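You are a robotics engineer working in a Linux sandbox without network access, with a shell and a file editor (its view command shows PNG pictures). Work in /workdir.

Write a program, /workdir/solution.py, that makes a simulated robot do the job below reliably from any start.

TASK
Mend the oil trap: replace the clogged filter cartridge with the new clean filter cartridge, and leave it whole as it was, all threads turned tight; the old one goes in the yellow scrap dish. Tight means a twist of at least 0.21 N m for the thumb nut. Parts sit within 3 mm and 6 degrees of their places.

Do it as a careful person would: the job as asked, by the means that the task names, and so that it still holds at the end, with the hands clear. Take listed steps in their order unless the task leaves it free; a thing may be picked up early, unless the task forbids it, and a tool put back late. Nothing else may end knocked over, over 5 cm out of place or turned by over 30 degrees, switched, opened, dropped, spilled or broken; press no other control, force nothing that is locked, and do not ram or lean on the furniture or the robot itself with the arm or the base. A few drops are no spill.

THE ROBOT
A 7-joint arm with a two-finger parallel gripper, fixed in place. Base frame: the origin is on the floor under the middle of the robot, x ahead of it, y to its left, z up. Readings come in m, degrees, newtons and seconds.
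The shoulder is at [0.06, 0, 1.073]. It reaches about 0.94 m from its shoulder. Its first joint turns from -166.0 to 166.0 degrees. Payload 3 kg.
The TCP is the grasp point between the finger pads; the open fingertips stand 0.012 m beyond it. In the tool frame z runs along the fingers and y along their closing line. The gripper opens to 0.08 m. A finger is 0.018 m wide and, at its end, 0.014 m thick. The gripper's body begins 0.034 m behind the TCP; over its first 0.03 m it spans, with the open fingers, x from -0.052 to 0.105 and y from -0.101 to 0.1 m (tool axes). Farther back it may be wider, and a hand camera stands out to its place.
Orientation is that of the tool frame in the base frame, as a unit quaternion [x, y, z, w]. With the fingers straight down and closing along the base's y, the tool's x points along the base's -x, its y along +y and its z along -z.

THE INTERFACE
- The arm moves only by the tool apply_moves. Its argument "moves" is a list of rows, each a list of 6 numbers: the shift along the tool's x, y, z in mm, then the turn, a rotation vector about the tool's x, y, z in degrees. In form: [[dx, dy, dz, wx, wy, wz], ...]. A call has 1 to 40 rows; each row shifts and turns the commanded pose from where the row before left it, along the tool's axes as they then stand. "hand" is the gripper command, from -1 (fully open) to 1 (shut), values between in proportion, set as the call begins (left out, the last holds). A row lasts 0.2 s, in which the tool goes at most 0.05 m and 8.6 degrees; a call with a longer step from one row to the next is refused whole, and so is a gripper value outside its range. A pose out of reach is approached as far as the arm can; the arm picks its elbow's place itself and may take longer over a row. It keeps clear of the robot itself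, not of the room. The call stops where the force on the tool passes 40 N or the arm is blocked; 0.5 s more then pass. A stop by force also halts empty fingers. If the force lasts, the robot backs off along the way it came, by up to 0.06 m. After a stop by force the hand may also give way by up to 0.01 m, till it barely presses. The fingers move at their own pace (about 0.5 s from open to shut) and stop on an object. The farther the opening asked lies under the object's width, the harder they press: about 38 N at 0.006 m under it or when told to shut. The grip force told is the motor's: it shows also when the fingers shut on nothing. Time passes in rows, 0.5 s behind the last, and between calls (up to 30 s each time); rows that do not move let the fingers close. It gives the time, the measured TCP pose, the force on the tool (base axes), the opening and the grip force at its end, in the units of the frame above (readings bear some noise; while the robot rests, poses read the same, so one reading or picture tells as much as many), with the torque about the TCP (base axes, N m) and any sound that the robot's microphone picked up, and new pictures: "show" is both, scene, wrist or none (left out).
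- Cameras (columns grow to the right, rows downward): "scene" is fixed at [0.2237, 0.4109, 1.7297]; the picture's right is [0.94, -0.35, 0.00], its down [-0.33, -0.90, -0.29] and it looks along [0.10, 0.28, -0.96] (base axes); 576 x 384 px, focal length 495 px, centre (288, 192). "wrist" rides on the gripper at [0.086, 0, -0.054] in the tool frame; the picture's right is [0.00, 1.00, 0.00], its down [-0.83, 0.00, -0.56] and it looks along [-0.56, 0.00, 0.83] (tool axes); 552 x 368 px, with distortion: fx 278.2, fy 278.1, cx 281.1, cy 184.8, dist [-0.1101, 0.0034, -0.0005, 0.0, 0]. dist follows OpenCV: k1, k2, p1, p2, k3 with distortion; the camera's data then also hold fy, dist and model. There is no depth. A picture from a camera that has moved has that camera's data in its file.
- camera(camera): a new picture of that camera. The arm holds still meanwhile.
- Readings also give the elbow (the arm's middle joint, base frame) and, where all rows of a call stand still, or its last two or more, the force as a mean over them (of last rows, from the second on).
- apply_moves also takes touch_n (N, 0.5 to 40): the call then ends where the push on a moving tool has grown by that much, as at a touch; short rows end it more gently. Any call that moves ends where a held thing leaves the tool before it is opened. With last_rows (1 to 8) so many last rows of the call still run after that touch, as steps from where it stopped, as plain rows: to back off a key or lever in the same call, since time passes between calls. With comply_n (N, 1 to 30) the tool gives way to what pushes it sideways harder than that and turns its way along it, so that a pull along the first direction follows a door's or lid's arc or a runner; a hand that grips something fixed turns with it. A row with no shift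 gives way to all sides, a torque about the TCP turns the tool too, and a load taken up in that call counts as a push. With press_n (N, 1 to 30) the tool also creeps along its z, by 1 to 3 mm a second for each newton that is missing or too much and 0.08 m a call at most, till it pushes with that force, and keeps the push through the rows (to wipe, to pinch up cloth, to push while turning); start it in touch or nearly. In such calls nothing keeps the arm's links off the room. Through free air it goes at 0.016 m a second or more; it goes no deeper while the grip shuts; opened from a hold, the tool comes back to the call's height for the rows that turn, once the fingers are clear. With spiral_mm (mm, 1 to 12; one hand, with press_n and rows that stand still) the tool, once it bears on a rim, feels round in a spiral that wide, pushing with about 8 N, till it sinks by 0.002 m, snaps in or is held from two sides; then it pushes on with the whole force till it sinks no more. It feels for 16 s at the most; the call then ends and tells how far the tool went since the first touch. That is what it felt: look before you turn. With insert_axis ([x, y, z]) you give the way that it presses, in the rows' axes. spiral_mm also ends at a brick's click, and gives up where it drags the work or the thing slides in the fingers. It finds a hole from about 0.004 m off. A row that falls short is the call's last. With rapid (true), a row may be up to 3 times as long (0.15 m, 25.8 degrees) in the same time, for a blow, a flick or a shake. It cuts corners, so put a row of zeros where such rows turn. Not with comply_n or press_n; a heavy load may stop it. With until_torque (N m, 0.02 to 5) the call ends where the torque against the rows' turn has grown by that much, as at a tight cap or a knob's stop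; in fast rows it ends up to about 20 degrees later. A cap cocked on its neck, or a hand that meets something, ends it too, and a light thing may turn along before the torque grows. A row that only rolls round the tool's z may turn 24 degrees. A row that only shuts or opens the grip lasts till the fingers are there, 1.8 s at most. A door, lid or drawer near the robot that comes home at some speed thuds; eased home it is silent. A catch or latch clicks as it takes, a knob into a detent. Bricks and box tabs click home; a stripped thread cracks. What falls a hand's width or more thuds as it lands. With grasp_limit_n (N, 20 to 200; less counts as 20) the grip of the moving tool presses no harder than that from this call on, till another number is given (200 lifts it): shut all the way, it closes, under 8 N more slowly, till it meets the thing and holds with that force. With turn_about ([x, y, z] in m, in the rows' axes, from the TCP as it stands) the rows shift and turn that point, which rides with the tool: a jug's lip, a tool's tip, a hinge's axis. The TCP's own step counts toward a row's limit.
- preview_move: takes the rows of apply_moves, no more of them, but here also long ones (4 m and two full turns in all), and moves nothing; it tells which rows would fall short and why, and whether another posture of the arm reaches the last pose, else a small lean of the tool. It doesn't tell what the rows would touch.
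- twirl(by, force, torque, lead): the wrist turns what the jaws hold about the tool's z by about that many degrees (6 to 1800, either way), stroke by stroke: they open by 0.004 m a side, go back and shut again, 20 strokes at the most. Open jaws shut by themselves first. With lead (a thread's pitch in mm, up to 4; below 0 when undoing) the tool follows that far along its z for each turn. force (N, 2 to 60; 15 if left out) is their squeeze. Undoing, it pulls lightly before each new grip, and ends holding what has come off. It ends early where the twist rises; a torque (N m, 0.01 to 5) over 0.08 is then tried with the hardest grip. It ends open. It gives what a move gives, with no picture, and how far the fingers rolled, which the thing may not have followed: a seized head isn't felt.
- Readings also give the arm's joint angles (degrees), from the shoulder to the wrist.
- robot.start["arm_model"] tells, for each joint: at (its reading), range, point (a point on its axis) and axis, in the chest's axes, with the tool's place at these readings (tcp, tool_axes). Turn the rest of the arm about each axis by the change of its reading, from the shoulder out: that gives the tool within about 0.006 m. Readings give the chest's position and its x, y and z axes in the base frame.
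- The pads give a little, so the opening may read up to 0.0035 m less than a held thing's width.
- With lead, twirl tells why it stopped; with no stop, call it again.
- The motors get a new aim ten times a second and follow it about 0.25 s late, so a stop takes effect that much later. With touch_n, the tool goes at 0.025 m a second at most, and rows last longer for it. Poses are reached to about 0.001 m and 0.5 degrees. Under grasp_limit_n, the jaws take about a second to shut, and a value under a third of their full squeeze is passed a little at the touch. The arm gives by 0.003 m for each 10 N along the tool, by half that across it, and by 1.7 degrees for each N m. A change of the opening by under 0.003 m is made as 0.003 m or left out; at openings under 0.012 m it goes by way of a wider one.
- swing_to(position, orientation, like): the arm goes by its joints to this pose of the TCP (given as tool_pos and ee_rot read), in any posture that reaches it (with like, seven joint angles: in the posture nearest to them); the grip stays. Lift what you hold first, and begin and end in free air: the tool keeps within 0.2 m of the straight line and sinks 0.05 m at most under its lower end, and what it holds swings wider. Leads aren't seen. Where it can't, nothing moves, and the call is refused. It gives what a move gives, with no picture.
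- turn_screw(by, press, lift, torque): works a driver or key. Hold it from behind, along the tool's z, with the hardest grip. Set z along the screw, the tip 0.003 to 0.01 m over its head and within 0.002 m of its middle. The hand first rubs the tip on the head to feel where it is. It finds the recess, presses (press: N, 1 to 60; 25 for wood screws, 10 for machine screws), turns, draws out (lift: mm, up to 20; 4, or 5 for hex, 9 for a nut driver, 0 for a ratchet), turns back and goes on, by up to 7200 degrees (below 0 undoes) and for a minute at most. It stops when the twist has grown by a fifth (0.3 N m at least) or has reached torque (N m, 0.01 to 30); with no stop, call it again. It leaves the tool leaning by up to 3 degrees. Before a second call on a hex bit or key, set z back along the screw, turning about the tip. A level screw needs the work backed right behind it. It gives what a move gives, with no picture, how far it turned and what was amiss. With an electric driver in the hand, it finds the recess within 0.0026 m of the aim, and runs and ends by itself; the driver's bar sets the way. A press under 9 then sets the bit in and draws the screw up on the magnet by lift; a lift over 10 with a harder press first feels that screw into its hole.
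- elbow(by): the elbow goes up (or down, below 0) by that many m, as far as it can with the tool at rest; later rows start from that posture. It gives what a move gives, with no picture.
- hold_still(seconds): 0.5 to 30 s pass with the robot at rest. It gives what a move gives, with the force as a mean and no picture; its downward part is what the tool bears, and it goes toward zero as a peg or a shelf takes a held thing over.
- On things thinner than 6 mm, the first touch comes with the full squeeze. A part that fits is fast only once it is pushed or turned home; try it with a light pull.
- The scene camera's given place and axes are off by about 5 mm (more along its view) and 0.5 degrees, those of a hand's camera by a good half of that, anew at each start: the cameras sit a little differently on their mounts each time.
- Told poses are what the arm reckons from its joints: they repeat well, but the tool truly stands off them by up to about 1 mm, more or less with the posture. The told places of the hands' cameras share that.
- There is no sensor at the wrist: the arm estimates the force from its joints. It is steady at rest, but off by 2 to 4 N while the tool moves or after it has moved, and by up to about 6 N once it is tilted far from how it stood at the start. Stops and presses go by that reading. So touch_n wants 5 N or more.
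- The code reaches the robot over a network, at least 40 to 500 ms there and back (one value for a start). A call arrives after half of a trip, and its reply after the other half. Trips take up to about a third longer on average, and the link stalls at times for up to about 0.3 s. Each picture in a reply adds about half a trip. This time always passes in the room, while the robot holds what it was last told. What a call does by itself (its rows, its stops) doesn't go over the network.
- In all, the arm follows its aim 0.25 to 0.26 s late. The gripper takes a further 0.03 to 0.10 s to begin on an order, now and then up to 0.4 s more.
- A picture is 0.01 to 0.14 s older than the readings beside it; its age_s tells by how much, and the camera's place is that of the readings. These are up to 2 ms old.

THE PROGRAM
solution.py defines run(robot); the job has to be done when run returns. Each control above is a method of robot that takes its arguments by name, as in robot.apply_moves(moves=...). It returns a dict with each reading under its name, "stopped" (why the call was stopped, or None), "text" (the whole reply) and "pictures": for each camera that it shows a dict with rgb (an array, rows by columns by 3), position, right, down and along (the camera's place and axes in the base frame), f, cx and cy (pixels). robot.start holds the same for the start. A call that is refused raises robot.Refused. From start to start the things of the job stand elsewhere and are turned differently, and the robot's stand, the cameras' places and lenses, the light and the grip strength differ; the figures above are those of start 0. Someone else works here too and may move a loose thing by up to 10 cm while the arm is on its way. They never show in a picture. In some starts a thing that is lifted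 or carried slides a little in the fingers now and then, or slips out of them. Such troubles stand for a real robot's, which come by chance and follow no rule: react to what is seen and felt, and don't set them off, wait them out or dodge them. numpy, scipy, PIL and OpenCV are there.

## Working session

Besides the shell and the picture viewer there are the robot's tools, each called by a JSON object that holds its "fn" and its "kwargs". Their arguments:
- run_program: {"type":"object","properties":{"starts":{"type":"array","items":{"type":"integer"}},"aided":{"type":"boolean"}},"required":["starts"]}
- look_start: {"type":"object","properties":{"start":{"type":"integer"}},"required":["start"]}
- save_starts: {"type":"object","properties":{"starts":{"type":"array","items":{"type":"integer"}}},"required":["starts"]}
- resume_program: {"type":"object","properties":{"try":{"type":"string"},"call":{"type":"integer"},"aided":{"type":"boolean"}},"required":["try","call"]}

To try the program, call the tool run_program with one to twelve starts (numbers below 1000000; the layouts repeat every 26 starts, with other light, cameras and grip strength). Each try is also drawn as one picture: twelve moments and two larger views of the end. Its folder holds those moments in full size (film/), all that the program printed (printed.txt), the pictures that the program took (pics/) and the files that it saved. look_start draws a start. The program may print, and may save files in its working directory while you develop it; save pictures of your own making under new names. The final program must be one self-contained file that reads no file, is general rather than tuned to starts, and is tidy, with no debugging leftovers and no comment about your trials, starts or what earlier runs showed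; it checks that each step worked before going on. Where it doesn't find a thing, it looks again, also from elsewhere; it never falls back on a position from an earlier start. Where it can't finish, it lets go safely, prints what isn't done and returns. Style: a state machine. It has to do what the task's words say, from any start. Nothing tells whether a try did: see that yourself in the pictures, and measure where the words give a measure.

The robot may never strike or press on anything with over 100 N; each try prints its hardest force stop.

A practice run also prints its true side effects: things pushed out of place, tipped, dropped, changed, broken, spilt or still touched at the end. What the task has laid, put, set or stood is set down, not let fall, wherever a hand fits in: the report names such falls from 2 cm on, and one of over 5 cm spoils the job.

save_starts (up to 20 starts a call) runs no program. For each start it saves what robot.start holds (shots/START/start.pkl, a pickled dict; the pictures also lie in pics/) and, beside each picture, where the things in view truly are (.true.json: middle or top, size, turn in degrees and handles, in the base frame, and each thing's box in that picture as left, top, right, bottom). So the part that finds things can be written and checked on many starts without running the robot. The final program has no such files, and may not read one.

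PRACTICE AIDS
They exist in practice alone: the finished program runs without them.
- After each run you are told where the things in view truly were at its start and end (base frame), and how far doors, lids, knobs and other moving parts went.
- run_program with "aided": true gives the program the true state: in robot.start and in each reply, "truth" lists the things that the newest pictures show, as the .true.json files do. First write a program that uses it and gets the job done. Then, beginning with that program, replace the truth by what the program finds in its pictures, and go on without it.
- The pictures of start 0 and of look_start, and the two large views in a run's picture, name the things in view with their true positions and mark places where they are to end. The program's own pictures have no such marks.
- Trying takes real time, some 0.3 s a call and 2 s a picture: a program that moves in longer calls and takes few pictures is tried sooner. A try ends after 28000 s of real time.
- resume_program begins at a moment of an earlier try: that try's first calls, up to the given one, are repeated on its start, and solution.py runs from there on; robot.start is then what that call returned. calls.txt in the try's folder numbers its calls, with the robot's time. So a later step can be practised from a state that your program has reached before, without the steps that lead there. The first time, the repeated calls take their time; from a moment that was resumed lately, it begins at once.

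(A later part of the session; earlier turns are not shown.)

```bash
cd /workdir && cat src/f_bench.py
```

```text
# ----------------------------------------------------------------- the bench

HAND_ROOM = 0.005  # the least room that a planned pose leaves round the hand
MAT_MARGIN = 0.075  # the mat under the board shows round it by this much at most
LEAFLET_FOOT = 0.19  # the leaflet stands at least this far behind the board's middle
LYING = turn("y", 90)
STAND_UP_PITCH = -28.0
BAR_OFFSETS = (0, 0.03, -0.03, 0.05, -0.05)  # from its middle, at which the loose bar may be gripped or touched
ROLLS = np.arange(ROLL_RANGE[0] + 5, ROLL_RANGE[1], 10)  # that are tried where the hand is free to turn


def thinned(places):
    """The first places, and ever fewer of the later ones."""
    return places[np.unique(np.geomspace(1, len(places) + 1, 150).astype(int))[:-1] - 1]


def nearest_first(places, here):
    turned = np.abs(wrap(bearing(places[:, :3, 0].T) - bearing(here[:3, 0])))
    return places[np.argsort(length((places - here)[:, :3, 3]) + 0.0007 * turned)]


class Thing:
    """A thing of the job. It rests on the bench, sits on the trap or is in the hand."""

    def __init__(self, name, shape, width=0.0, grip_height=0.0, seat=None, squeeze=200):
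        self.name, self.shape, self.width, self.grip_height = name, shape, width, grip_height
        self.seat, self.squeeze = None if seat is None else frame(seat), squeeze
        self.holder, self.local = None, None
        self.fallen_at = None  # where it has dropped out of the fingers
        self.outlined = not shape.glass  # whether its edges tell where the trap is, as they do until it is taken off

    @property
    def pose(self):
        """None as long as the thing has not been seen."""
        if self.holder is None:
            return self.local
        return None if self.holder.pose is None else self.holder.pose @ self.local

    @property
    def middle(self):
        return carry(self.pose, self.shape.middle)

    @property
    def lying(self):
        return lean(self.pose) > 45

    @property
    def fallen(self):
        return self.fallen_at is not None

    def is_endwise(self, tool):
        """Whether the fingers of a tool close on its end faces."""
        return abs(tool[:3, 1] @ self.pose[:3, 2]) > 0.7

    def width_for(self, tool):
        return self.shape.height if self.is_endwise(tool) else self.width

    def opening_for(self, tool):
        return min(FULL_OPENING, self.width_for(tool) + (0.019 if self.shape.glass else 0.014))

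    def follow(self, tool, pose):
        """Where a tool belongs now that was placed for the thing at another pose."""
        if self.shape.round and not self.lying:
            return frame((self.pose - pose)[:3, 3]) @ tool
        return self.pose @ inverse(pose) @ tool

    def put(self, pose, holder=None):
        self.holder, self.local = holder, pose if holder is None else inverse(holder.pose) @ pose

    @contextmanager
    def supposed_at(self, place):
        actual = self.holder, self.local
        self.put(place)
        yield
        self.holder, self.local = actual

    def is_part_of(self, thing):
        return thing is self or thing is self.holder


class Bench:
    """What is known of the things, and the choice of grips and places that this allows."""

    def __init__(self):
        self.board = Thing("board", BOARD)
        self.dish = Thing("scrap dish", DISH)
        self.trap = Thing("oil trap", BASE, 0.026, BAR_SEAT + 0.0135)
        self.clean = Thing("clean cartridge", CLEAN, 0.038, 0.041, UP * RECESS_FLOOR, 25)
        self.clogged = Thing("clogged cartridge", CLOGGED, 0.038, 0.041, UP * RECESS_FLOOR, 25)
        self.bowl = Thing("bowl", BOWL, 0.058, 0.049, UP * RECESS_FLOOR, 25)
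        self.bar = Thing("clamp bar", BAR, 0.026, 0.0135, UP * BAR_SEAT)
        self.nuts = [Thing(name, NUT, 0.028, 0.0145, (side * STUD_SPACING, 0, NUT_SEAT))
                     for name, side in (("first thumb nut", -1), ("second thumb nut", 1))]
        for part in (self.clogged, self.bowl, self.bar, *self.nuts):
            part.holder, part.local = self.trap, part.seat
        self.things = [self.dish, self.trap, self.clean, self.clogged, self.bowl, self.bar, *self.nuts]
        self.mat_views = []
        self.blocked = []  # shapes and poses at which setting a thing down has failed
        self.barred = []  # leaning poses of the tool that the arm could not get into

    def others(self, thing):
        """The shapes and poses of all known things but this one and its parts."""
        return [(other.shape, other.pose) for other in self.things
                if not other.is_part_of(thing) and other.pose is not None]

    def whole(self, thing):
        """A thing's shape with the parts that sit on it."""
        shape = thing.shape
        for part in self.things:
            if part.holder is thing:
                shape = shape.with_part(part.shape, part.local, part.outlined)
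        return shape

    def fixtures(self, thing):
        """The board's peg, and the leaflet as near as it can be with the thing in front of it."""
        foot = LEAFLET_FOOT
        if thing.holder is None and thing.pose is not None:
            foot = max(foot, carry(inverse(self.board.pose) @ thing.pose, thing.shape.skin)[:, 1].max() + 0.006)
        return [(PEG, self.board.pose), (LEAFLET, self.board.pose @ frame((0, foot, 0)))]

    def obstacles(self, thing):
        """What a thing and the hand at it keep clear of, with the clogged cartridge's future place."""
        to_come = self.dish_places()[:1] if self.clogged.holder is self.trap and thing is not self.clogged else []
        return self.others(thing) + self.fixtures(thing) + [(CLOGGED, place) for place in to_come]

    def inside(self, thing, points):
        """How far inside a thing's footprint the points lie."""
        return -thing.shape.solids[0].beside(carry(inverse(thing.pose), points))

    def floor(self, points, thing=None):
        """The height of what a thing would stand on at these points."""
        height = BOARD_TOP - BOARD_THICKNESS * (self.inside(self.board, points) < -0.008)
        if thing not in (None, self.dish, self.trap):
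            ledges = [(self.trap, BLOCK_TOP), (self.bar, BAR.height)] * thing.fallen
            for support, top in [(self.dish, DISH_FLOOR), *ledges]:
                if support.pose is not None and support is not thing:
                    height = np.where(self.inside(support, points) > 0, support.pose[2, 3] + top, height)
        return height

    def on_mat(self, points):
        """Whether a picture has shown the bare mat at these points."""
        return np.max([view.sample(view.project(points), view.mat) for view in self.mat_views], 0) > 0.5

    def room(self, thing, tool, opening=None):
        """The room round the open hand at a thing, counted up to 2 cm."""
        hand = hand_shape(opening or thing.opening_for(tool))
        skin = carry(tool, hand.skin)
        behind_tips = skin[hand.skin[:, 2] < -0.03]
        gaps = [gap(hand, tool, shape, pose) for shape, pose in [*self.obstacles(thing), (BOARD, self.board.pose)]
                if carry(pose, shape.skin)[:, 2].max() > skin[:, 2].min()
                and length((pose - tool)[:2, 3]) < shape.span + 0.16]
        return min(0.02, (behind_tips[:, 2] - self.floor(behind_tips)).min(), *gaps)

    def roomiest(self, thing, tools, roll=45, opening=None):
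        """Those poses of the tool that are in reach and leave room, the best first."""
        rated = [(self.room(thing, tool, opening), tool) for tool in tools
                 if in_reach(tool) and not any(close_by(tool, barred, 0.08, 20) for barred in self.barred)]
        rated.sort(key=lambda pair: abs(roll_of(pair[1]) - roll) * 2e-5 - pair[0])
        return [tool for room, tool in rated if room >= HAND_ROOM]

    def grip(self, thing, heading, pitch):
        """The tool's pose for gripping a thing; a lying one is taken near its top or by both ends, by the upright
        hand with the fingertips higher than the board's peg."""
        axes = tool_axes(heading, pitch)
        if thing.lying:
            above_axis = 0.0025 if abs(pitch) > 5 else max(0.0025, 0.0235 - thing.shape.span)
            along = thing.shape.middle if thing.is_endwise(axes) else (thing.shape.height - 0.017) * UP
            return frame(carry(thing.pose, along) - above_axis * axes[:, 2], axes)
        height = max(thing.grip_height, 0.0135 + 0.009 * abs(np.sin(np.radians(pitch))))
        return frame(thing.pose[:3, 3] + height * UP, axes)

    def grips(self, thing, steepest=40):
        """The grips that a thing allows where it is, the most upright first."""
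        if thing.lying:
            headings = bearing(thing.pose[:3, 2]) + np.arange(0, 360, 180 if thing.shape.glass else 90)
        elif thing.shape.round:
            headings = azimuth(thing.middle) + ROLLS
        else:
            headings = bearing(thing.pose[:3, 0]) + np.array([0, 180])
        offsets = BAR_OFFSETS if thing is self.bar and thing.holder is None else [0]
        for pitch, offset in product(range(0, (10 if thing is self.trap else steepest) + 1, 10), offsets):
            tools = [frame(offset * thing.pose[:3, 0]) @ self.grip(thing, heading, way)
                     for heading in headings for way in {pitch, -pitch}]
            yield from (tool for tool in self.roomiest(thing, tools)
                        if gap(hand_shape(thing.opening_for(tool)), tool, thing.shape, thing.pose) > 0.003)

    def touches(self, thing):
        """The poses at which one fingertip of the wide open hand lies on a thing, the most upright first."""
        for pitch, offset in product((0, 20, -20, 40, -40, 55), [0] if thing.shape.round else BAR_OFFSETS):
            top, headings = carry(thing.pose, (offset, 0, thing.shape.height)), azimuth(thing.middle) + ROLLS
            if thing.lying:
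                top = thing.middle + thing.shape.span * UP
                headings = bearing(thing.pose[:3, 2]) + np.arange(0, 360, 180 if pitch else 10)
            tips = [(-0.009 * np.sign(pitch), side * (FULL_OPENING / 2 + 0.007), FINGERTIP) for side in (-1, 1)]
            tools = [frame(top, tool_axes(heading, pitch)) @ inverse(frame(tip))
                     for heading in headings for tip in tips]
            yield from self.roomiest(thing, tools, opening=FULL_OPENING)[:12]

    def standing_grips(self, thing):
        """The grip, if there is one, from which a quarter turn of the hand stands a lying thing up."""
        return self.roomiest(thing, [self.grip(thing, bearing(-thing.pose[:3, 2]), STAND_UP_PITCH)])

    def laying_grips(self, thing):
        """The grips from which a quarter turn of the hand lays a standing thing down."""
        headings = azimuth(thing.middle) + ROLLS
        return self.roomiest(thing, [self.grip(thing, heading, STAND_UP_PITCH + 90) for heading in headings])

    def handy(self, thing):
        """Whether a thing stands where the upright hand can take it."""
        return not thing.lying and next(self.grips(thing, 0), None) is not None

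    def holds(self, thing, held, goal, roll=45):
        """The tool's poses that bring a thing, held so, to a goal; the best first."""
        spins = [0]
        if thing.shape.round and lean(goal) < 45:
            spins = roll - roll_of(goal @ inverse(held)) + np.arange(0, 360, 10)
        tools = goal @ yawed(spins) @ inverse(held)
        return self.roomiest(thing, tools, roll, thing.opening_for(thing.pose @ inverse(held)))

    def hold_like(self, thing, goal, tool):
        """The hold nearest to this pose of the tool that brings a held thing to a goal."""
        if thing.shape.round and lean(goal) < 45:
            goal = goal @ upright(0, 0, 0, heading_of(tool) - heading_of(goal @ inverse(thing.local)))
        return goal @ inverse(thing.local)

    def footing(self, shape, outlines):
        """The room that the edges of the board, or of the mat, leave round each of a shape's outlines."""
        depth = self.inside(self.board, outlines)
        surroundings = outlines + 0.012 * (outlines - outlines.mean(1, keepdims=True)) / shape.span
        surroundings[..., 2] = BOARD_TOP - BOARD_THICKNESS
        on_mat = (depth.max(1) < -0.01) & (depth.min(1) > -MAT_MARGIN) & self.on_mat(surroundings).all(1)
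        return np.where(on_mat, 0.025, np.minimum(0.05, 3 * depth.min(1)))

    def places(self, thing, lying=False, taken=()):
        """Free, level places for a thing on the board or the mat, the roomiest first."""
        shape = thing.shape
        points = grid(self.board.pose[:3, 3], 0.36, 0.01)
        points[:, 2] = self.floor(points)
        points = points[(radius(points) > 0.4) & (radius(points) < 0.78)]
        turns = [0] if shape.round and not lying else range(0, 360, 15)
        places = posed(points, yawed(turns, LYING if lying else np.eye(3)))
        if lying:
            places = frame(UP * shape.span) @ places @ frame(-shape.middle)
        skin = shape.skin[::len(shape.skin) // 24]
        room = in_batches(lambda some: self.footing(shape, carry_all(some, skin)), places)
        places, room = places[room > 0.02], room[room > 0.02]
        outline = carry_all(places, skin)
        for other, pose in [*self.obstacles(thing), *self.blocked, *taken]:
            points = carry(inverse(pose), outline)
            for solid in other.solids:
                room = np.minimum(room, (solid.distance if lean(pose) > 45 else solid.beside)(points).min(1))
        far = np.maximum(radius(places[:, :3, 3]) - 0.7, 0)
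        order = np.argsort(0.01 * length((places - self.trap.pose)[:, :2, 3]) + 0.3 * far - room)
        return places[order[room[order] > 0.012]]

    def parking(self, thing, lying=False):
        """Places for a held thing that leave room for the parts still to come off, and for the clean cartridge."""
        taken = []
        for part in (self.bar, self.bowl):
            if part.holder is self.trap:
                taken += [(part.shape, place) for place in self.places(part, taken=taken)[:1]]
        waiting = self.clean.holder is None and self.clean.pose is not None and self.handy(self.clean)
        for places in (self.places(thing, lying, taken), self.places(thing, lying)):
            for place in thinned(places):
                tools = self.holds(thing, thing.local, place, roll_of(thing.holder.pose))
                with thing.supposed_at(place):
                    usable = tools and self.room(thing, tools[0]) > 2 * HAND_ROOM \
                        and (not lying or self.standing_grips(thing)) and (not waiting or self.handy(self.clean))
                if usable:
                    yield place

    def dish_places(self):
        """Places for a cartridge on the dish's floor, from its middle toward the robot."""
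        inward = -turn("z", azimuth(self.dish.middle))[:, 0]
        feet = self.dish.pose[:3, 3] + DISH_FLOOR * UP + np.outer([0, 0.01, 0.02, 0.03], inward)
        return [frame(foot) for foot in feet if self.inside(self.dish, foot) > 0.032]

    def stud_reach(self, pose):
        return radius(carry(pose, [nut.seat[:3, 3] for nut in self.nuts])).max()

    def way_is_free(self, thing, place, fixed=()):
        """Whether a thing can go straight to a place without coming closer to the other things or the fixed ones."""
        path = [blend(thing.pose, place, share) for share in np.linspace(0, 1, 7)]
        for other in [*self.others(thing), *fixed]:
            gaps = [gap(thing.shape, pose, *other) for pose in path]
            if gaps[-1] < 0.003 or min(gaps) < min(0.008, gaps[0], gaps[-1]) - 0.001:
                return False
        return True

    def can_slide(self, thing, place):
        """Whether a thing can slide straight to a place, staying on the board or on the mat."""
        depth, present = (self.inside(self.board, carry(pose, thing.shape.skin)).min() for pose in (place, thing.pose))
        if underside(thing.shape, place) > BOARD_TOP - BOARD_THICKNESS / 2:
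            return depth > min(0, present) and self.inside(self.board, carry(place, thing.shape.middle)) > 0.01 \
                and self.way_is_free(thing, place, self.fixtures(thing))
        return depth > -MAT_MARGIN and self.way_is_free(thing, place, [*self.fixtures(thing), (BOARD, self.board.pose)])

    def trap_place(self):
        """The nearest place for the trap at which both nuts are well in reach."""
        here, footprint = self.trap.pose, BASE.solids[0].rim(0, 0.02)[0]
        for place in nearest_first(posed(grid(here[:3, 3], 0.16, 0.01), yawed(range(-24, 25, 8), here[:3, :3])), here):
            if self.stud_reach(place) < 0.78 and self.inside(self.board, carry(place, footprint)).min() > 0.003 \
                    and all(gap(BASE, place, *obstacle) > 0.02 for obstacle in self.obstacles(self.trap)) \
                    and self.way_is_free(self.trap, place):
                return place
        raise Trouble("there is no free place for the trap within reach")

    def way_out(self, thing):
        """A touch on a thing's top, and the nearest place where it is easily gripped to which that can draw it.
        A lying thing is drawn lengthways, so that it does not roll."""
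        here, touches = thing.pose, [*islice(self.touches(thing), 40)]
        points = grid(here[:3, 3], 0.15, 0.012)
        if thing.lying:
            points = carry(here, np.outer(np.arange(-0.15, 0.15, 0.008), UP))
        for place in nearest_first(posed(points, [here]), here):
            if touches and self.can_slide(thing, place):
                with thing.supposed_at(place):
                    room = max((self.room(thing, grip) for grip in self.grips(thing, 40 * thing.lying)), default=0)
                if room > (1.4 if thing.lying else 2) * HAND_ROOM:
                    shifts = [frame((place - here)[:3, 3] * share) for share in np.linspace(1, 0.1, 7)]
                    for touch in touches:
                        if all(self.roomiest(thing, [shift @ touch], opening=FULL_OPENING) for shift in shifts):
                            return touch, place
        raise Trouble(f"the hand cannot get at the {thing.name}")
```

```bash
cd /workdir && cat src/h_hand.py src/i_nuts.py
```

```text
# -------------------------------------------------------------- the handling

CLEAR_HEIGHT = BOARD_TOP + 0.14  # what travels above this passes over everything on the board
LOOKOUT_HEIGHT = BOARD_TOP + 0.27
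GUARD_FORCE, TOUCH_FORCE, RUBBING_FORCE, DRAGGING_FORCE = 11, 7, 10, 7
SPIRAL_RADIUS = 0.004
WIDTH_TOLERANCE, REST_TOLERANCE, HOME_TOLERANCE = 0.005, 0.005, 0.0025


class Handling:
    """Picks things up, sets them down and seats them; it looks before each of these and checks after it."""

    def __init__(self, robot):
        self.arm, self.bench = Arm(robot), Bench()
        self.eyes = Eyes(robot, self.arm, self.bench)
        self.missing = None  # the thing that the last search has not found

    @property
    def held(self):
        return next((thing for thing in self.bench.things if thing.holder is self.arm), None)

    def grasps(self, thing):
        return abs(self.arm.width - thing.width_for(self.arm.pose)) < WIDTH_TOLERANCE

    def release(self, thing):
        self.arm.fingers(thing.opening_for(self.arm.pose))

    def check_hold(self):
        if self.held and not self.grasps(self.held):
            raise Trouble(f"the {self.held.name} has slipped out of the fingers")

    def hover(self, tool, height=CLEAR_HEIGHT):
        """The pose, raised where needed so that the hand and what it holds are above a height."""
        lowest = underside(hand_shape(FULL_OPENING), tool)
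        if self.held:
            lowest = min(lowest, underside(self.held.shape, tool @ self.held.local))
        return raised(tool, max(0.0, height - lowest))

    def travel(self, goal):
        """Goes straight up until all is clear, and then to a pose that is just as clear."""
        clear = self.hover(self.arm.aim)
        self.arm.go(*[clear] * (not close_by(clear, self.arm.aim)), goal)
        self.check_hold()

    def withdraw(self, height=CLEAR_HEIGHT):
        """Goes straight up with care, from wherever the hand has come to be."""
        self.arm.aim = self.arm.pose
        self.arm.feel(self.hover(self.arm.aim, height), 2 * GUARD_FORCE)

    def straighten(self, aside=0):
        """Brings the arm into its plain posture, well above the things, pointing at the board or aside of it."""
        self.withdraw(LOOKOUT_HEIGHT)
        if close_by(self.hover(self.arm.pose, LOOKOUT_HEIGHT), self.arm.pose, 0.03):
            toward = self.arm if self.bench.board.pose is None else self.bench.board
            self.arm.straighten(azimuth(toward.pose[:3, 3]) + aside)

    def descend(self, goal):
        """Moves over a pose, and comes straight down to it with care."""
        self.arm.go(raised(goal, self.arm.aim[2, 3] - goal[2, 3]))
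        touched = self.arm.feel(goal, GUARD_FORCE)
        self.check_hold()
        if touched and self.arm.cramped and lean(goal) < 170:
            self.bench.barred.append(goal)
        if touched:
            raise Trouble("something is in the way of the hand")

    def lookout(self, point, roll):
        """A high pose of the tool from which the hand's camera sees all round a point."""
        axes = tool_axes(azimuth(point) + roll)
        return drawn_in(self.hover(frame(point + 0.09 * axes[:, 0], axes), LOOKOUT_HEIGHT))

    def look_down(self, thing, point, roll):
        self.travel(self.lookout(point, roll))
        return self.eyes.spot(self.eyes.view(), thing, point, 0.15)

    def seek(self, thing):
        """Looks for a thing from above, first where it was and then all over the board and round it. A doubtful
        sighting counts once a look from another side bears it out."""
        last, self.missing = thing.pose, None
        views = [] if last is None else [(thing.middle, roll) for roll in (0, 110, -80)]
        tiles = carry(self.bench.board.pose, [(x, y, 0) for x in (0, 0.25, -0.25) for y in (-0.11, 0.08)])
        for point, roll in views + [(point, 0) for point in tiles]:
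            support = self.look_down(thing, point, roll)
            if support >= SURE and not thing.shape.glass:
                return
            if support:
                seen = thing.middle
                if self.look_down(thing, seen, 0 if roll else 110) and length(thing.middle - seen) < 0.01:
                    return
            thing.put(last)
        self.missing = thing
        raise Trouble(f"the {thing.name} is not to be found")

    def reach_round(self, thing, grips):
        """Brings the open fingers round a thing, with the first of the grips; follows it if it has been moved."""
        sighted = thing.holder or thing
        for attempt in range(4):
            grip, pose = next(iter(grips()), None), thing.pose
            if grip is None:
                raise Trouble(f"the hand cannot get at the {thing.name}")
            self.arm.fingers(thing.opening_for(grip))
            self.travel(drawn_in(self.hover(grip)))
            if not self.eyes.spot(self.eyes.view(), sighted):
                self.seek(sighted)
            elif close_by(thing.follow(grip, pose), grip):
                grip, pose = thing.follow(grip, pose), thing.pose
                self.descend(grip)
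                if thing.holder is None and thing is not self.bench.trap and not thing.shape.glass:
                    support, seen = self.eyes.match(self.eyes.view(), thing)
                    if support >= SURE:
                        thing.put(seen)
                    elif support < FOUND and attempt == 0:
                        continue
                if close_by(thing.follow(grip, pose), grip, 0.005):
                    return
        raise Trouble(f"the {thing.name} does not stay where it is seen")

    def clasp(self, thing):
        """Shuts the fingers on a thing, which that brings between their middles."""
        self.arm.fingers(0, thing.squeeze)
        if not self.grasps(thing):
            self.release(thing)
            raise Trouble(f"the fingers have missed the {thing.name}")
        thing.put(thing.pose, self.arm)
        thing.local[1, 3] -= carry(thing.local, thing.shape.middle)[1]
        thing.fallen_at = None

    def pick(self, thing, grips=None):
        """Takes a thing up, unless it is in the hand already; a part is drawn off the trap with care."""
        if self.held is thing:
            return
        mounted = thing.holder is self.bench.trap
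        self.reach_round(thing, grips or (lambda: self.bench.grips(thing)))
        self.clasp(thing)
        if mounted and self.arm.feel(raised(self.arm.aim, 0.03), GUARD_FORCE + 2):
            raise Trouble(f"the {thing.name} does not come off")

    def line_up(self, thing, goals, target=None):
        """Carries a held thing over the first of the goals that it can be brought to, and sees it and the target
        in one picture. Gives the goal and the tool's pose for it."""
        for _ in range(4):
            ways = ((goal, tool) for goal in goals()
                    for tool in self.bench.holds(thing, thing.local, goal, roll_of(self.arm.pose))[:1])
            goal, tool = next(ways, (None, None))
            if goal is None:
                raise Trouble(f"the {thing.name} cannot be brought to its place as it is held")
            self.travel(drawn_in(self.hover(tool)))
            goal = self.aim_anew(thing, goal, target)
            if goal is None:
                self.seek(target)
            elif close_by(self.bench.hold_like(thing, goal, tool), tool):
                return goal, self.bench.hold_like(thing, goal, tool)
        raise Trouble(f"the {thing.name} cannot be lined up with its place")

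    def aim_anew(self, thing, goal, target):
        """Sees how a thing is held, and gives the goal as the target now stands; None if that does not show."""
        view = self.eyes.view()
        self.eyes.see_held(view, thing)
        if target is None:
            return goal
        local = inverse(target.pose) @ goal
        return target.pose @ local if self.eyes.spot(view, target) else None

    def lower(self, thing, goal, tool):
        """Lowers a held thing until it touches, or clearly below the goal; gives how far above the goal it is."""
        self.arm.go(raised(tool, self.arm.aim[2, 3] - tool[2, 3]))
        self.arm.feel(raised(tool, -0.009), TOUCH_FORCE, slow=0.017)
        self.check_hold()
        return (thing.pose - goal)[2, 3]

    def let_go(self, thing, pose, holder=None):
        """Opens the fingers, rises, and sees that the thing has stayed behind."""
        in_hand, thing.outlined = thing.local, False
        self.release(thing)
        thing.put(pose, holder)
        self.travel(self.hover(self.arm.aim))
        view = self.eyes.view()
        if holder is None and self.eyes.spot(view, thing) \
                or holder and self.eyes.spot(view, holder) and self.eyes.see_seated(view, thing):
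            return
        self.arm.fingers(0, thing.squeeze)
        if self.grasps(thing):
            thing.holder, thing.local = self.arm, in_hand
            raise Trouble(f"the {thing.name} has stuck to a finger")
        self.release(thing)
        self.seek(holder or thing)
        if holder and not self.eyes.see_seated(self.eyes.view(), thing):
            self.trace(thing)
            raise Trouble(f"the {thing.name} has not stayed in its place")

    def set_down(self, thing, goals, target=None):
        """Sets a held thing down at a goal; glass may touch early, having slid in the fingers unseen."""
        goal, tool = self.line_up(thing, goals, target)
        if not -REST_TOLERANCE < self.lower(thing, goal, tool) < REST_TOLERANCE + 0.015 * thing.shape.glass:
            self.bench.blocked.append((thing.shape, goal))
            raise Trouble(f"the {thing.name} does not come to rest at its place")
        self.let_go(thing, goal)

    def park(self, thing, lying=False):
        self.set_down(thing, lambda: self.bench.parking(thing, lying))

    def carry_trap(self, place):
        """Carries the whole trap by its bar straight to a place, just above the board."""
        arm, trap = self.arm, self.bench.trap
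        self.pick(trap, lambda: (grip for grip in self.bench.grips(trap)
                                 if in_reach(place @ inverse(trap.pose) @ grip)))
        tool = place @ inverse(trap.pose) @ arm.pose
        arm.send(arm.rows_through([raised(arm.aim, 0.013), raised(tool, 0.013)], 0.008))
        self.check_hold()
        arm.send(rows_between(arm.aim, raised(arm.aim, -0.013), 0.002))
        self.let_go(trap, upright(*trap.pose[:2, 3], place[2, 3], bearing(trap.pose[:3, 0])))

    def drag(self, thing):
        """Draws a thing that the fingers cannot get round into the open, pressing on it with one of their tips."""
        arm, start = self.arm, thing.pose
        touch, place = self.bench.way_out(thing)
        arm.fingers(FULL_OPENING)
        self.travel(drawn_in(self.hover(touch)))
        if self.eyes.spot(self.eyes.view(), thing) and close_by(thing.pose, start, 0.004, np.inf):
            touch = frame((thing.pose - start)[:3, 3]) @ touch
            self.descend(raised(touch, 0.008))
            if arm.feel(raised(touch, -0.005), TOUCH_FORCE, slow=0.013):
                arm.send(rows_between(arm.aim, frame((place - start)[:3, 3]) @ arm.aim, 0.004),
                         press_n=DRAGGING_FORCE, insert_axis=(-touch[2, :3]).tolist())
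                thing.put(place)
            self.withdraw()
        if not self.eyes.spot(self.eyes.view(), thing):
            self.seek(thing)

    def shift(self, thing):
        """Moves a thing to a better place; a lying one is stood up there if the grip allows it."""
        bench = self.bench
        if thing.holder is None and next(bench.grips(thing), None) is None:
            return self.drag(thing)
        self.pick(thing, lambda: thing.lying and bench.standing_grips(thing) or bench.grips(thing))
        self.park(thing, lying=thing.shape.round and next(bench.parking(thing), None) is None)

    def lay_over(self, thing):
        """Lays a thing down that stands on its head, so that it can be stood up the right way."""
        self.pick(thing, lambda: self.bench.laying_grips(thing))
        middle = thing.shape.middle
        thing.local = frame(carry(thing.local, middle), tool_axes(0, STAND_UP_PITCH).T @ LYING) @ frame(-middle)
        self.park(thing, lying=True)

    def fetch(self, thing, goals):
        """Takes a thing with a grip that can bring it to one of the goals, if need be by way of free places."""
        def serves(held):
            balanced = thing.shape.round or abs(inverse(held)[0, 3]) < 0.02
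            return balanced and any(self.bench.holds(thing, held, goal) for goal in goals())

        def grips():
            return (grip for grip in self.bench.grips(thing) if serves(inverse(grip) @ thing.pose))

        for _ in range(4):
            if serves(thing.local) if self.held is thing else next(grips(), None) is not None:
                break
            self.shift(thing)
        self.pick(thing, grips)

    def trace(self, thing):
        """Finds a thing that has slipped out of the fingers: back on the trap, or lying about."""
        trap, last = self.bench.trap, thing.pose
        thing.put(upright(*thing.middle[:2], BOARD_TOP, bearing(last[:3, 0])))
        thing.fallen_at = None if thing is trap else thing.pose
        self.release(thing)
        self.travel(self.hover(self.arm.aim))
        if thing.seat is not None and length((trap.pose @ thing.seat - last)[:2, 3]) < 0.03:
            view = self.eyes.view()
            if self.eyes.spot(view, trap) and self.eyes.see_fallen_in(view, thing):
                return
        self.seek(thing)

    def put_down_here(self, thing):
        """Lowers what the hand holds until something bears it, and lets go of it there."""
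        depth = underside(thing.shape, thing.pose) - BOARD_TOP + 0.02
        if not self.arm.feel(raised(self.arm.aim, -depth), TOUCH_FORCE, slow=0.03):
            raise Trouble(f"nothing bears the {thing.name}")
        thing.put(thing.pose)
        self.release(thing)

    def rub_home(self, part, goal):
        """Presses a part that has met a rim, and rubs it round in a widening spiral; tells whether it sank home."""
        start, angles = self.arm.aim, np.arange(0, 1441, 36)
        home = min(goal[2, 3] + HOME_TOLERANCE, part.pose[2, 3] - 0.002)
        path = [frame(SPIRAL_RADIUS * angle / angles[-1] * turn("z", angle)[:, 0]) @ start for angle in angles]
        rows = [row_between(*pair) for pair in zip(path, path[1:])]
        for first in range(0, len(rows), 4):
            self.arm.send(rows[first:first + 4], press_n=RUBBING_FORCE, insert_axis=(-start[2, :3]).tolist())
            self.check_hold()
            if part.pose[2, 3] < home:
                self.arm.send([STILL] * 2, press_n=RUBBING_FORCE / 2, insert_axis=(-start[2, :3]).tolist())
                return True
        return False

    def seat(self, part, entry, rest=0.0, push=0):
        """Puts a part on the trap. Above its seat, it first meets the trap at entry and comes to lie at rest."""
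        trap = self.bench.trap

        def goals():
            return [raised(trap.pose @ part.seat, rest)]

        if part.holder is trap and not part.fallen:
            return
        self.fetch(part, goals)
        goal, tool = self.line_up(part, goals, trap)
        self.descend(raised(tool, entry - rest + 0.01))
        goal = self.aim_anew(part, goal, trap)
        if goal is None or not close_by(self.bench.hold_like(part, goal, tool), tool):
            raise Trouble(f"the {part.name} is no longer over its seat")
        height = self.lower(part, goal, self.bench.hold_like(part, goal, tool))
        if height < -REST_TOLERANCE or height > HOME_TOLERANCE and not self.rub_home(part, goal):
            self.withdraw()
            self.park(part)
            raise Trouble(f"the {part.name} has not gone home, and is to be gripped afresh")
        if push:
            self.arm.feel(raised(self.arm.aim, -0.012), push - TOUCH_FORCE, slow=0.012)
        self.let_go(part, goal, trap)


# ------------------------------------------------------------------ the nuts

STROKE_ROLLS = (-75, 165)  # a stroke turns the hand from one of these rolls to the other
STROKE = STROKE_ROLLS[1] - STROKE_ROLLS[0]
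# N m, all above the 0.21 asked for. Where the fingers slip on a tight nut, the next one is tried.
TIGHTENING_TORQUES = (0.3, 0.3, 0.3, 0.27, 0.24, 0.24, 0.225, 0.225)
TORQUE_LIMIT = 0.5  # spares the thread


def height_of(nut):
    """How far above its seat a nut is on its stud."""
    return (nut.local - nut.seat)[2, 3]


class Threads:
    """Turns the thumb nuts stroke by stroke, and follows their height with the hand's camera."""

    def __init__(self, handling):
        self.handling = handling
        self.arm, self.bench, self.eyes = handling.arm, handling.bench, handling.eyes
        self.seats_gauged = set()
        self.centred = True  # whether the last stroke ran true

    def reach_round(self, nut, roll):
        self.handling.reach_round(nut, lambda: [self.bench.grip(nut, azimuth(nut.middle) + roll, 0)])

    def swing(self, nut, roll):
        """Opens the fingers and turns them round the nut."""
        self.arm.fingers(nut.width + 0.012, then=self.arm.rolling(roll - self.arm.roll))

    def gauge(self, nut, rolls):
        """Measures a nut from both ends of a stroke, and centres the fingers on it."""
        looks = []
        for roll in rolls:
            self.swing(nut, roll)
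            view = self.eyes.view()
            looks.append((view, self.eyes.blockers(view, nut)))
        pose = self.eyes.gauge(looks, nut)
        if pose is None:
            raise Trouble(f"the {nut.name} does not show on its stud")
        shift = (pose - nut.pose)[:3, 3]
        self.bench.trap.put(frame(shift * (1, 1, 0)) @ self.bench.trap.pose)
        nut.local = raised(nut.local, shift[2])
        if nut.name not in self.seats_gauged:
            self.seats_gauged.add(nut.name)
            nut.seat = nut.local
        self.arm.go(self.bench.grip(nut, heading_of(self.arm.aim), 0))

    def stroke(self, nut, degrees, press=0.0):
        """Grips the nut and turns it, anticlockwise from above, along its thread."""
        rise, push = degrees / 360 * THREAD_PITCH, [[0.0, 0.0, 1000 * press, 0.0, 0.0, 0.0]] * bool(press)
        free = self.arm.fingers(0, then=push + self.arm.rolling(degrees, rise) + list(np.negative(push).tolist()))
        if not free or not self.handling.grasps(nut):
            self.handling.release(nut)
            raise Trouble(f"the {nut.name} does not turn")
        nut.local = raised(nut.local, rise)
        self.centred = length((self.arm.pose - self.arm.aim)[:2, 3]) < 0.002

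    def comes_off(self, nut):
        """Grips the nut and pulls lightly; if it follows, it is in the hand."""
        self.arm.fingers(0)
        start, gripping = self.arm.aim, self.arm.pose
        self.arm.send(rows_between(start, raised(start, 0.003), 0.002))
        if (self.arm.pose - gripping)[2, 3] > 0.0022 and self.handling.grasps(nut):
            nut.holder, nut.local, nut.fallen_at = self.arm, inverse(gripping) @ nut.pose, None
            return True
        self.arm.send(rows_between(self.arm.aim, start, 0.002))
        return False

    def undo(self, nut):
        """Turns a nut off its stud and ends with it in the hand."""
        self.reach_round(nut, STROKE_ROLLS[1])
        for count in range(18):
            if count % 3 and self.centred:
                self.swing(nut, STROKE_ROLLS[0])
            else:
                self.gauge(nut, STROKE_ROLLS[::-1])
            if height_of(nut) > THREAD_LENGTH - THREAD_PITCH / 4 and self.comes_off(nut):
                return
            self.stroke(nut, STROKE)
        self.handling.release(nut)
        raise Trouble(f"the {nut.name} does not come off its thread")

    def run_down(self, nut, height):
        """Turns a nut down its stud to a height above its seat; it is pressed until the thread has taken."""
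        self.reach_round(nut, STROKE_ROLLS[0])
        taken = False
        for count in range(24):
            if count % 3 and self.centred and taken:
                self.swing(nut, STROKE_ROLLS[1])
            else:
                self.gauge(nut, STROKE_ROLLS)
                taken = height_of(nut) < THREAD_LENGTH - THREAD_PITCH / 2
            degrees = (height_of(nut) - height) / THREAD_PITCH * 360
            if degrees > 20:
                self.stroke(nut, -min(degrees, STROKE), 0.0 if taken else 0.0015)
            if degrees <= STROKE:
                return self.handling.release(nut)
        self.handling.release(nut)
        raise Trouble(f"the {nut.name} does not go down its thread")

    def twirl(self, nut, torque):
        """Turns a nut on by half a turn at most; tells whether it is down and the wrist has felt the torque."""
        self.reach_round(nut, STROKE_ROLLS[0])
        self.gauge(nut, STROKE_ROLLS)
        reply = self.arm.robot.twirl(by=180, lead=1000 * THREAD_PITCH, torque=torque, force=15)
        self.arm.note(reply)
        self.handling.withdraw()
        self.swing(nut, np.clip(self.arm.roll, *STROKE_ROLLS))
        return "rose to the torque" in reply["text"] and height_of(nut) < 2 * THREAD_PITCH

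    def tighten(self, nut):
        if not any(self.twirl(nut, torque) for torque in TIGHTENING_TORQUES):
            raise Trouble(f"the {nut.name} has not come tight")
        nut.local = nut.seat

    def nip_up(self, nut):
        """The wrist feels the torque only roughly, so a tight nut is turned on until the fingers slip over it."""
        self.twirl(nut, TORQUE_LIMIT)
        nut.local = nut.seat
```

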